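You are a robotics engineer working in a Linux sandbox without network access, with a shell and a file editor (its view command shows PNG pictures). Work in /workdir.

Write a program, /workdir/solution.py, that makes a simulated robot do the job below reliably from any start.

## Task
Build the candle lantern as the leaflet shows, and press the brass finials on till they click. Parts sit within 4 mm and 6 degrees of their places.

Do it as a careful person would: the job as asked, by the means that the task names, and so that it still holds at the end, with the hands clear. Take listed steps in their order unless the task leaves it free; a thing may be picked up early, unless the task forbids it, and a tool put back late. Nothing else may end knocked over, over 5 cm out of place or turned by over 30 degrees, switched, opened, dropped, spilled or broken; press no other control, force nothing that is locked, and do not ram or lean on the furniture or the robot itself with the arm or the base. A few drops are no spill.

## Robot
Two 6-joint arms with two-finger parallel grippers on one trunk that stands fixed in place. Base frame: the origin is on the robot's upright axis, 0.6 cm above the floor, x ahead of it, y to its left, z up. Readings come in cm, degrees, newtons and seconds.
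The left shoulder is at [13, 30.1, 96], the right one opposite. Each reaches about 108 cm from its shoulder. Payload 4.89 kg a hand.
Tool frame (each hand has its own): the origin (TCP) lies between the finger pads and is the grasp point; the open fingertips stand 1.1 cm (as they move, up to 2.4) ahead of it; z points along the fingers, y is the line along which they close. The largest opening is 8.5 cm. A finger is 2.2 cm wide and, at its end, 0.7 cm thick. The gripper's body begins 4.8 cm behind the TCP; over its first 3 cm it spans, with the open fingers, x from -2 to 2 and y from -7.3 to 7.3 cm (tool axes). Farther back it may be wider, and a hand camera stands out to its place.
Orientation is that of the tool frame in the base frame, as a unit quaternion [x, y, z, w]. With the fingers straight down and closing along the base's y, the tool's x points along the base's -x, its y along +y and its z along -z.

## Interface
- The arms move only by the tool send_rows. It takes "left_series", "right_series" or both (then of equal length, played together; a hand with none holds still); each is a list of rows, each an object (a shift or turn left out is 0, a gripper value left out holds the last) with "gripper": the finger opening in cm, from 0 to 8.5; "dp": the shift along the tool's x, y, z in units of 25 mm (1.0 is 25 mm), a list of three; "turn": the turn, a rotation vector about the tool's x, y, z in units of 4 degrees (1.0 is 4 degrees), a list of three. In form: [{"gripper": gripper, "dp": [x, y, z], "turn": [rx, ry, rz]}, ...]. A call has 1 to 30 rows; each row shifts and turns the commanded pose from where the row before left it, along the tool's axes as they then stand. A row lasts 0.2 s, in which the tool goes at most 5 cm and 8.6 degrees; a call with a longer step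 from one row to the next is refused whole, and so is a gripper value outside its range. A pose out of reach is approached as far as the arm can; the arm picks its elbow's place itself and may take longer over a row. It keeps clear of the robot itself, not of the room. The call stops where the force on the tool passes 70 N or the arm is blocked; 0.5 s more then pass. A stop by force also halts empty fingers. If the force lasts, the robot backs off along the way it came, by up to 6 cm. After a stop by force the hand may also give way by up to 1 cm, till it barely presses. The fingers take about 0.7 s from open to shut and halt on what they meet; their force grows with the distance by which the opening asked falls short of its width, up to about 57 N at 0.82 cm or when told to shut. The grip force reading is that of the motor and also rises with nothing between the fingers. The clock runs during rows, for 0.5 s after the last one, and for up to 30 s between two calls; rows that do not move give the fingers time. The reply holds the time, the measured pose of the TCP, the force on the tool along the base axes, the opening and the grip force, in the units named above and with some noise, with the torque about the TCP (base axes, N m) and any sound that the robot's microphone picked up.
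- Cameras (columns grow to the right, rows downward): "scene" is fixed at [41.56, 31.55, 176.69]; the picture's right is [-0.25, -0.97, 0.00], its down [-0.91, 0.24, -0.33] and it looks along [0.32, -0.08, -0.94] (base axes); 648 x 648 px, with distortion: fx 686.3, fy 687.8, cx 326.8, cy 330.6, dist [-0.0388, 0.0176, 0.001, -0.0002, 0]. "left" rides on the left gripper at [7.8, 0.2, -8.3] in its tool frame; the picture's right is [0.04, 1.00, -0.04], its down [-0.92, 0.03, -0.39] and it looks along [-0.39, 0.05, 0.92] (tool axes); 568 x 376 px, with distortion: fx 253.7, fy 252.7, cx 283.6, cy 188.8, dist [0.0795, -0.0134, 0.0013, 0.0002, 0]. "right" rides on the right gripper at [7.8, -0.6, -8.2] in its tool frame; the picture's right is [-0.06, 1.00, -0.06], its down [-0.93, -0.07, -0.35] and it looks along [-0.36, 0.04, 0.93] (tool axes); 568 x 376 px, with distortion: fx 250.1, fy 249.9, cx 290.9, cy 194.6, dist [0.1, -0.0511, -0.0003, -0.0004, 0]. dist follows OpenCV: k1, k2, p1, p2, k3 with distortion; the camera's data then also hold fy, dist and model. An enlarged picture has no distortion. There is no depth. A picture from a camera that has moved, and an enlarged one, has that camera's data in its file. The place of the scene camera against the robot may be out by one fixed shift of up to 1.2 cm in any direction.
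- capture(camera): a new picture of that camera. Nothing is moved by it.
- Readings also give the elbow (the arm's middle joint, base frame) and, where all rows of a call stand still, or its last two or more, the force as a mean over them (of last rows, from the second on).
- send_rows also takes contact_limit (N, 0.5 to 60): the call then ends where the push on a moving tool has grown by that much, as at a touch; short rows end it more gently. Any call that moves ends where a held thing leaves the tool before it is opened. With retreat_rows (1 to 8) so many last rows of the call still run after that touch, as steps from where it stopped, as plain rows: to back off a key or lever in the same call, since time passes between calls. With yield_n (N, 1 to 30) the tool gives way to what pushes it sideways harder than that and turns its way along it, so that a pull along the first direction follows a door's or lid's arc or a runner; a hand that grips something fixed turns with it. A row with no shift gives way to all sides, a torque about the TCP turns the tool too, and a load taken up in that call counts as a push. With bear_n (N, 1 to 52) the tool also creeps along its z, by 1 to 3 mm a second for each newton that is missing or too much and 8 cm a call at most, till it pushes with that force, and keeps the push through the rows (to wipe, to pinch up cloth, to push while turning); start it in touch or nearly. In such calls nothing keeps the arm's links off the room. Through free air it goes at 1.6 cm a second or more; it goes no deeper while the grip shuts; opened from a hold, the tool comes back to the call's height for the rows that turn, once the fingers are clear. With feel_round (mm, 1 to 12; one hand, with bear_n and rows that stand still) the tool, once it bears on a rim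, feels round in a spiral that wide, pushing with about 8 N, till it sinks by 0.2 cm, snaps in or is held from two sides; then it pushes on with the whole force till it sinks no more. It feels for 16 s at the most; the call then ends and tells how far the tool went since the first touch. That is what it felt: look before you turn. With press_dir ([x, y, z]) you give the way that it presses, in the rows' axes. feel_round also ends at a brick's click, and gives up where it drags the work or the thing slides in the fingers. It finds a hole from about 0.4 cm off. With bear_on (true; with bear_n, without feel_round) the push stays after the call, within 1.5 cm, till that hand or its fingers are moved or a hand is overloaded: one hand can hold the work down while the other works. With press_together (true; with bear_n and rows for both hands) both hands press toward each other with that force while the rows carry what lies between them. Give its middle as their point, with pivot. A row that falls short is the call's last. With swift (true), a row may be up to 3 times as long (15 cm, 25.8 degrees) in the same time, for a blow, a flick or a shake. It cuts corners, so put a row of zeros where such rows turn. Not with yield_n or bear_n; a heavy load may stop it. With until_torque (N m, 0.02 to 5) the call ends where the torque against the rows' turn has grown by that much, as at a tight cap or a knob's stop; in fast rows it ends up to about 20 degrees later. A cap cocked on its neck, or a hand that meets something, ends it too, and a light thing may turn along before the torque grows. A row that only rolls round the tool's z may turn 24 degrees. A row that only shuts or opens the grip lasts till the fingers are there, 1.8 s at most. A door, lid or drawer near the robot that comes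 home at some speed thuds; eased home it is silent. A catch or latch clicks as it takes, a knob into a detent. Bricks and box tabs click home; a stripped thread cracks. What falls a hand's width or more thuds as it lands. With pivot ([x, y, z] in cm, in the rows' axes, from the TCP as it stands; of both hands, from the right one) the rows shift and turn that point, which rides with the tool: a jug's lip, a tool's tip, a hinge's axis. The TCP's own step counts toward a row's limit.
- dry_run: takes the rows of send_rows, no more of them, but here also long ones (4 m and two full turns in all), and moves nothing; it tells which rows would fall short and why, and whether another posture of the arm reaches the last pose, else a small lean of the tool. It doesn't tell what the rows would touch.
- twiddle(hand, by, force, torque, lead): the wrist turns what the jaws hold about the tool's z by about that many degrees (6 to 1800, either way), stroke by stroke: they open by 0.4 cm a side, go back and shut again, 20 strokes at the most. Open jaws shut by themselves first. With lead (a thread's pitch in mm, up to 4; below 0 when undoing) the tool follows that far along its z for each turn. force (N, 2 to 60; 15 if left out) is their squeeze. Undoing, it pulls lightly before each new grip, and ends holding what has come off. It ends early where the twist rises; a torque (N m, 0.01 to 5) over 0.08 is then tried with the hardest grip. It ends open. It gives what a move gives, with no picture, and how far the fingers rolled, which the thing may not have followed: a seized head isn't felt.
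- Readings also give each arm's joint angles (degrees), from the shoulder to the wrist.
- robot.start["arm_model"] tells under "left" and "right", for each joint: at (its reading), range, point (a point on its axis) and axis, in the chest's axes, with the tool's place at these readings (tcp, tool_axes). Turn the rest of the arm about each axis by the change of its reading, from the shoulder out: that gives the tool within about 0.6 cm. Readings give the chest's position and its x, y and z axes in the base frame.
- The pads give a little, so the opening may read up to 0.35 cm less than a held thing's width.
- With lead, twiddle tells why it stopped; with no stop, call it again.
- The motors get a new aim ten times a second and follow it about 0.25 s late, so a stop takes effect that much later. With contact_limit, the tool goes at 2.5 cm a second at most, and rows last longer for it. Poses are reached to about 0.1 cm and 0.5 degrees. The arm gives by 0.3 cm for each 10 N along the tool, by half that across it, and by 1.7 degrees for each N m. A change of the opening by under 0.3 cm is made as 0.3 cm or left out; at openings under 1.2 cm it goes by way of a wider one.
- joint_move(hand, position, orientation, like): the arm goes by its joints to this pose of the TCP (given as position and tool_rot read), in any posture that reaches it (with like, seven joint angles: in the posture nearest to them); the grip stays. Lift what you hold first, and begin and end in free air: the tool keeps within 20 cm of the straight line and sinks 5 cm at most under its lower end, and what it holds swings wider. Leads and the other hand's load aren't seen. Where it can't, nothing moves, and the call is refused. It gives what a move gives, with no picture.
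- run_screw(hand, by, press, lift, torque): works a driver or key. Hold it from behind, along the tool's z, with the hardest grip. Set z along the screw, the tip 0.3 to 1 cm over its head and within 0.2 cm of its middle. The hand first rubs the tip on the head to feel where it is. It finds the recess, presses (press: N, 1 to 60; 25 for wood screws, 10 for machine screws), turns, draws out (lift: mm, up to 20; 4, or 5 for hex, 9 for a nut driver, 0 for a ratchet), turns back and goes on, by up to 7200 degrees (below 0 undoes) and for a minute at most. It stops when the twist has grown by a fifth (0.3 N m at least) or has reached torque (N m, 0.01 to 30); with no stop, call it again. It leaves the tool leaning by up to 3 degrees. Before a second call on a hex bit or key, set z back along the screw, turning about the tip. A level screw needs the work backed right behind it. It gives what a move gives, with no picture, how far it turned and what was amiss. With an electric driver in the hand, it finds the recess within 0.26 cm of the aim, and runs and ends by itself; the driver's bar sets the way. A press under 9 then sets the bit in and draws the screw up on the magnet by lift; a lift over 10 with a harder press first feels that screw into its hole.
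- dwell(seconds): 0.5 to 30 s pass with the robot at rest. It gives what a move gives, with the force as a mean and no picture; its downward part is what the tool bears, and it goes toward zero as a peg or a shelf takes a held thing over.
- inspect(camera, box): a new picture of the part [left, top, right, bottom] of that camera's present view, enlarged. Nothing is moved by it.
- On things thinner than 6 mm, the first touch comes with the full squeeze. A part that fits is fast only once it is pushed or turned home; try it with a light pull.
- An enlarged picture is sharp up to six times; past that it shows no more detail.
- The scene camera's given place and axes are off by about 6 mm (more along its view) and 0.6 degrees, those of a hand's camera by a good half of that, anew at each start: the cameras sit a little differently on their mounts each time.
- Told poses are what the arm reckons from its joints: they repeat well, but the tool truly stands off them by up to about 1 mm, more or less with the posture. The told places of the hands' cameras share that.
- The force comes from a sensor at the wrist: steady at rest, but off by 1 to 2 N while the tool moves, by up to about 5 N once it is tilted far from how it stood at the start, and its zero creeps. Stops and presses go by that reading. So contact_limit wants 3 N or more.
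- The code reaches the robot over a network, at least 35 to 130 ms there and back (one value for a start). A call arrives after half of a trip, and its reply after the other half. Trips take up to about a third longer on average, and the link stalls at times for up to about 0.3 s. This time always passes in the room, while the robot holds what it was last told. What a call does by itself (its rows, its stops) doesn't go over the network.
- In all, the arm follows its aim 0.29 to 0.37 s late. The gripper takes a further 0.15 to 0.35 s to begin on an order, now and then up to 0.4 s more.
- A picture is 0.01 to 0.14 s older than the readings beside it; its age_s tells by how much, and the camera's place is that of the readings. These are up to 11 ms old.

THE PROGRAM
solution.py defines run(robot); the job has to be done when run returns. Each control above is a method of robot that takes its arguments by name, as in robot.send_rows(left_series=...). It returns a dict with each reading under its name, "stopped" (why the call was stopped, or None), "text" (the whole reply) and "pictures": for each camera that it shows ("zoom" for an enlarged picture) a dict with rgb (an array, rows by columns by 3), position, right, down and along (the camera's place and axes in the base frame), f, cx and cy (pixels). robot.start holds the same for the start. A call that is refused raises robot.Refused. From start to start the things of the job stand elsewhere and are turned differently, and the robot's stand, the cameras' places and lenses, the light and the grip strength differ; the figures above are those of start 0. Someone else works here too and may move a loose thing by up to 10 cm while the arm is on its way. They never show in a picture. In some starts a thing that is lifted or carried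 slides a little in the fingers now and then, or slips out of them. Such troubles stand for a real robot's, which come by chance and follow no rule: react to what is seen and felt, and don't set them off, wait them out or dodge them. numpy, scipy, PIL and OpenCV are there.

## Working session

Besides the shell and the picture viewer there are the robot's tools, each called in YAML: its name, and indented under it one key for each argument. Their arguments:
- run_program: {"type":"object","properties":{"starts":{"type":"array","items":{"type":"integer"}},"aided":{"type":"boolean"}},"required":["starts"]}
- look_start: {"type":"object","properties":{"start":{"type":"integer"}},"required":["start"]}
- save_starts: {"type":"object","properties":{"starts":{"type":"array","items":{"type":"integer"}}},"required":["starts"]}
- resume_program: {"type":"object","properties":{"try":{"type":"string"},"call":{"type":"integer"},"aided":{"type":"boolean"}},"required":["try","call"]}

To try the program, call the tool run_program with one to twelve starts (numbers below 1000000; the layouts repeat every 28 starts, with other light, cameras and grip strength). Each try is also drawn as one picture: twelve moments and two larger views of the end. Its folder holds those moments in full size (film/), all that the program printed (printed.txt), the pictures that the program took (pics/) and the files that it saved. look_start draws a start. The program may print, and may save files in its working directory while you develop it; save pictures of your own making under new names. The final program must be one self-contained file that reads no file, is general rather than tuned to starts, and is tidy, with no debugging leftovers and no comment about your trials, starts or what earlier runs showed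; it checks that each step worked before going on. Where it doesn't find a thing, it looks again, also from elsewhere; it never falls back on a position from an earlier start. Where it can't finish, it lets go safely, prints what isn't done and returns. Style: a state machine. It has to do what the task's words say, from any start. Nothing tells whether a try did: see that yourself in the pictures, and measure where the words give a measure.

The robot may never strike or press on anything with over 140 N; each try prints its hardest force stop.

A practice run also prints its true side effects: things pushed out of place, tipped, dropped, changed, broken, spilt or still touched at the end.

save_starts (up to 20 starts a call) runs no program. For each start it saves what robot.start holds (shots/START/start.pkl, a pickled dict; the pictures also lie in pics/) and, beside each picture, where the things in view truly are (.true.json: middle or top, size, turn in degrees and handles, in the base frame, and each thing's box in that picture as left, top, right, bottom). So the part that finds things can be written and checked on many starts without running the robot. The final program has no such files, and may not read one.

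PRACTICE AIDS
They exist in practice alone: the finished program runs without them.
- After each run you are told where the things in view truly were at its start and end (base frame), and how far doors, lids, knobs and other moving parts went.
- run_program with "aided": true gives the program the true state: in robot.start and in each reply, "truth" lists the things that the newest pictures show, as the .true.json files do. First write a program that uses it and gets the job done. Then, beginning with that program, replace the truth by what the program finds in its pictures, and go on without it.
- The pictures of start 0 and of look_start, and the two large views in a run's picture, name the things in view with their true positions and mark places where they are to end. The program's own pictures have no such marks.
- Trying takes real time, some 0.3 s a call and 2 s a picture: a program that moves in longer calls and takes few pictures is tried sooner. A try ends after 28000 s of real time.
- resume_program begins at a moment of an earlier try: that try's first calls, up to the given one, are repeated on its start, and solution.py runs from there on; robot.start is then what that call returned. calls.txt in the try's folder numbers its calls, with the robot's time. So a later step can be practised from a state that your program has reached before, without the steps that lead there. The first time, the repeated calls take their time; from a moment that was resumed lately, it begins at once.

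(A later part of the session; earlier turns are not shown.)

View /workdir/tmp/b.png

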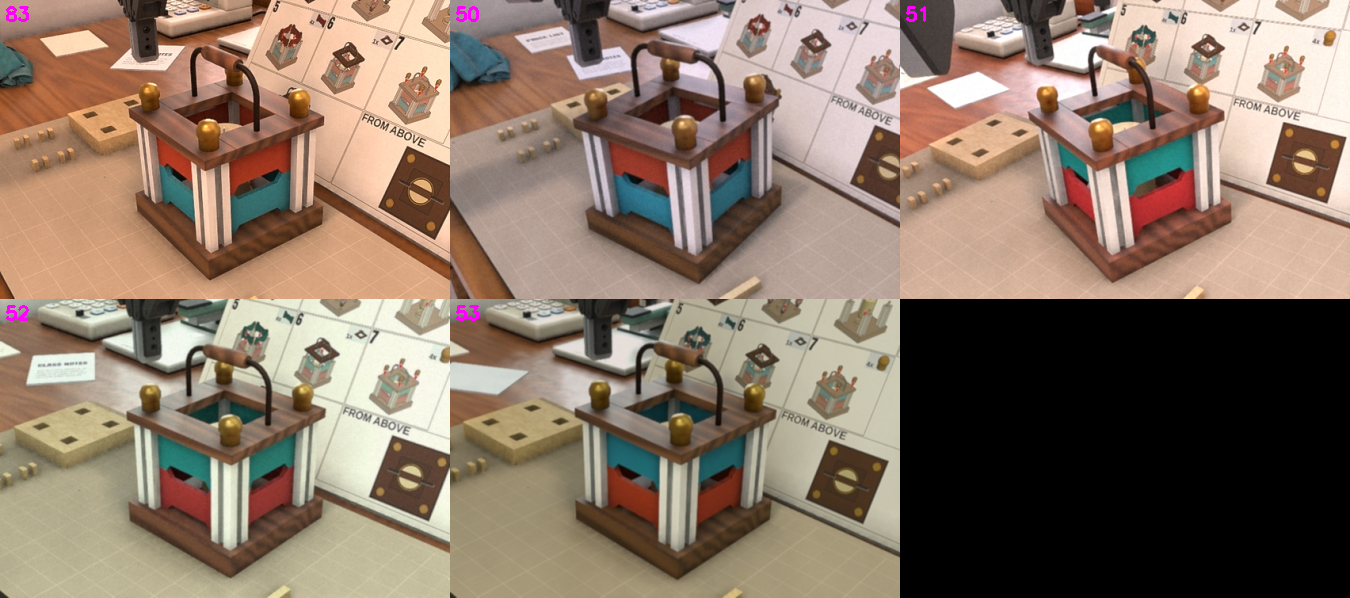

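View /workdir/runs/041_start53/film.png

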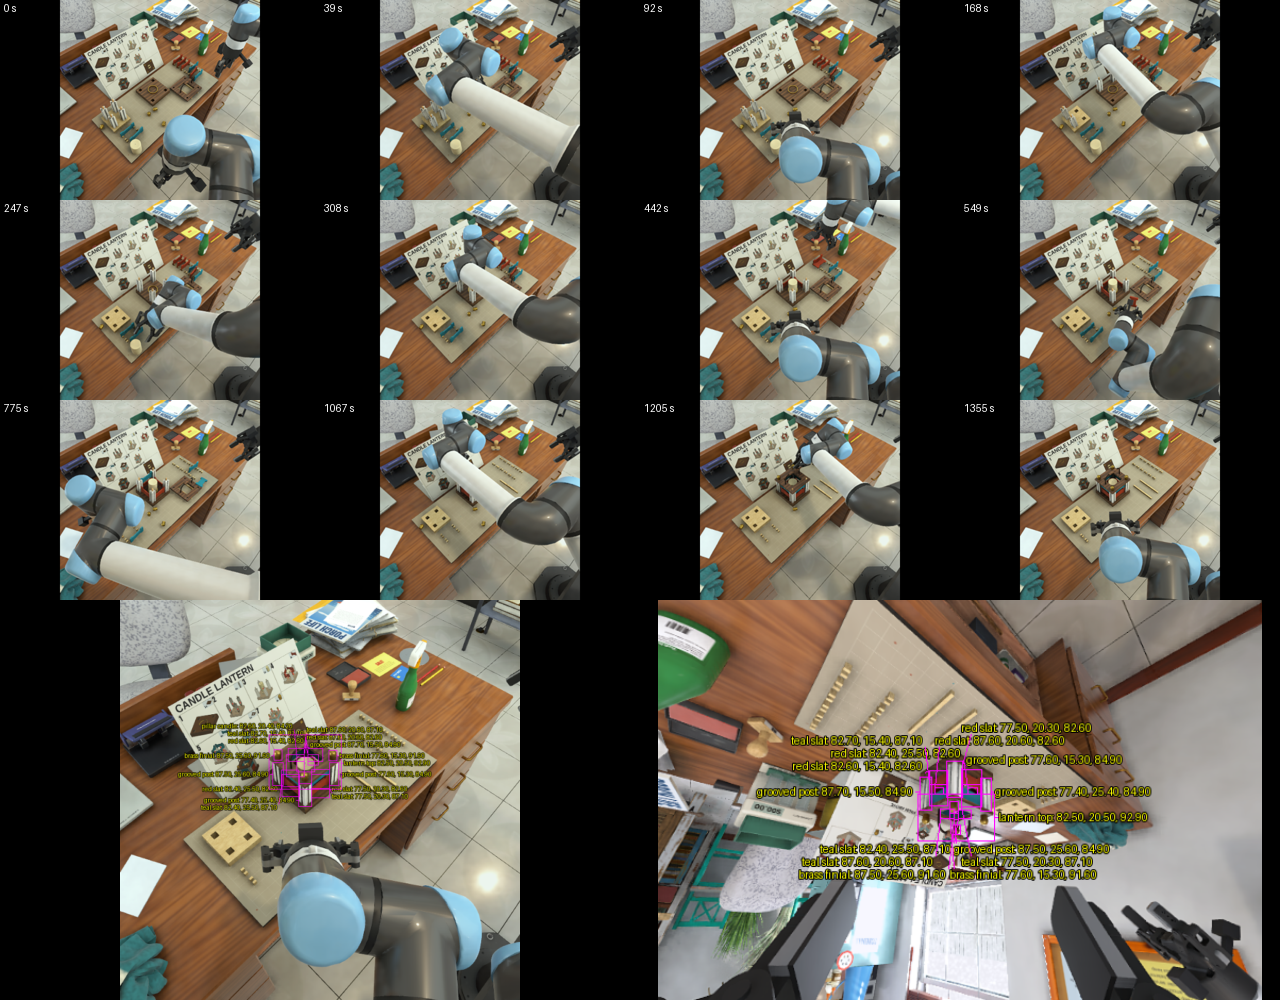

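```bash
cd /workdir && for d in runs/040_* runs/041_*; do cmp solution.py $d/solution.py || echo "differs $d"; done; python3 -m py_compile solution.py && echo ok; cat runs/040_*/printed.txt runs/041_*/printed.txt | sort | uniq -c
```

```text
ok
     10 The lantern is built, and all four finials clicked.
      4 carry: the part slipped out of the fingers
      1 check: the finial is not seen in its place
      1 pick: the candle is not where it was
      1 pick: the fingers touched something on their way to the finial
      3 pick: the finial is not where it was
      3 pick: the part slipped out of the fingers
      1 pick: the red slat is not where it was
```

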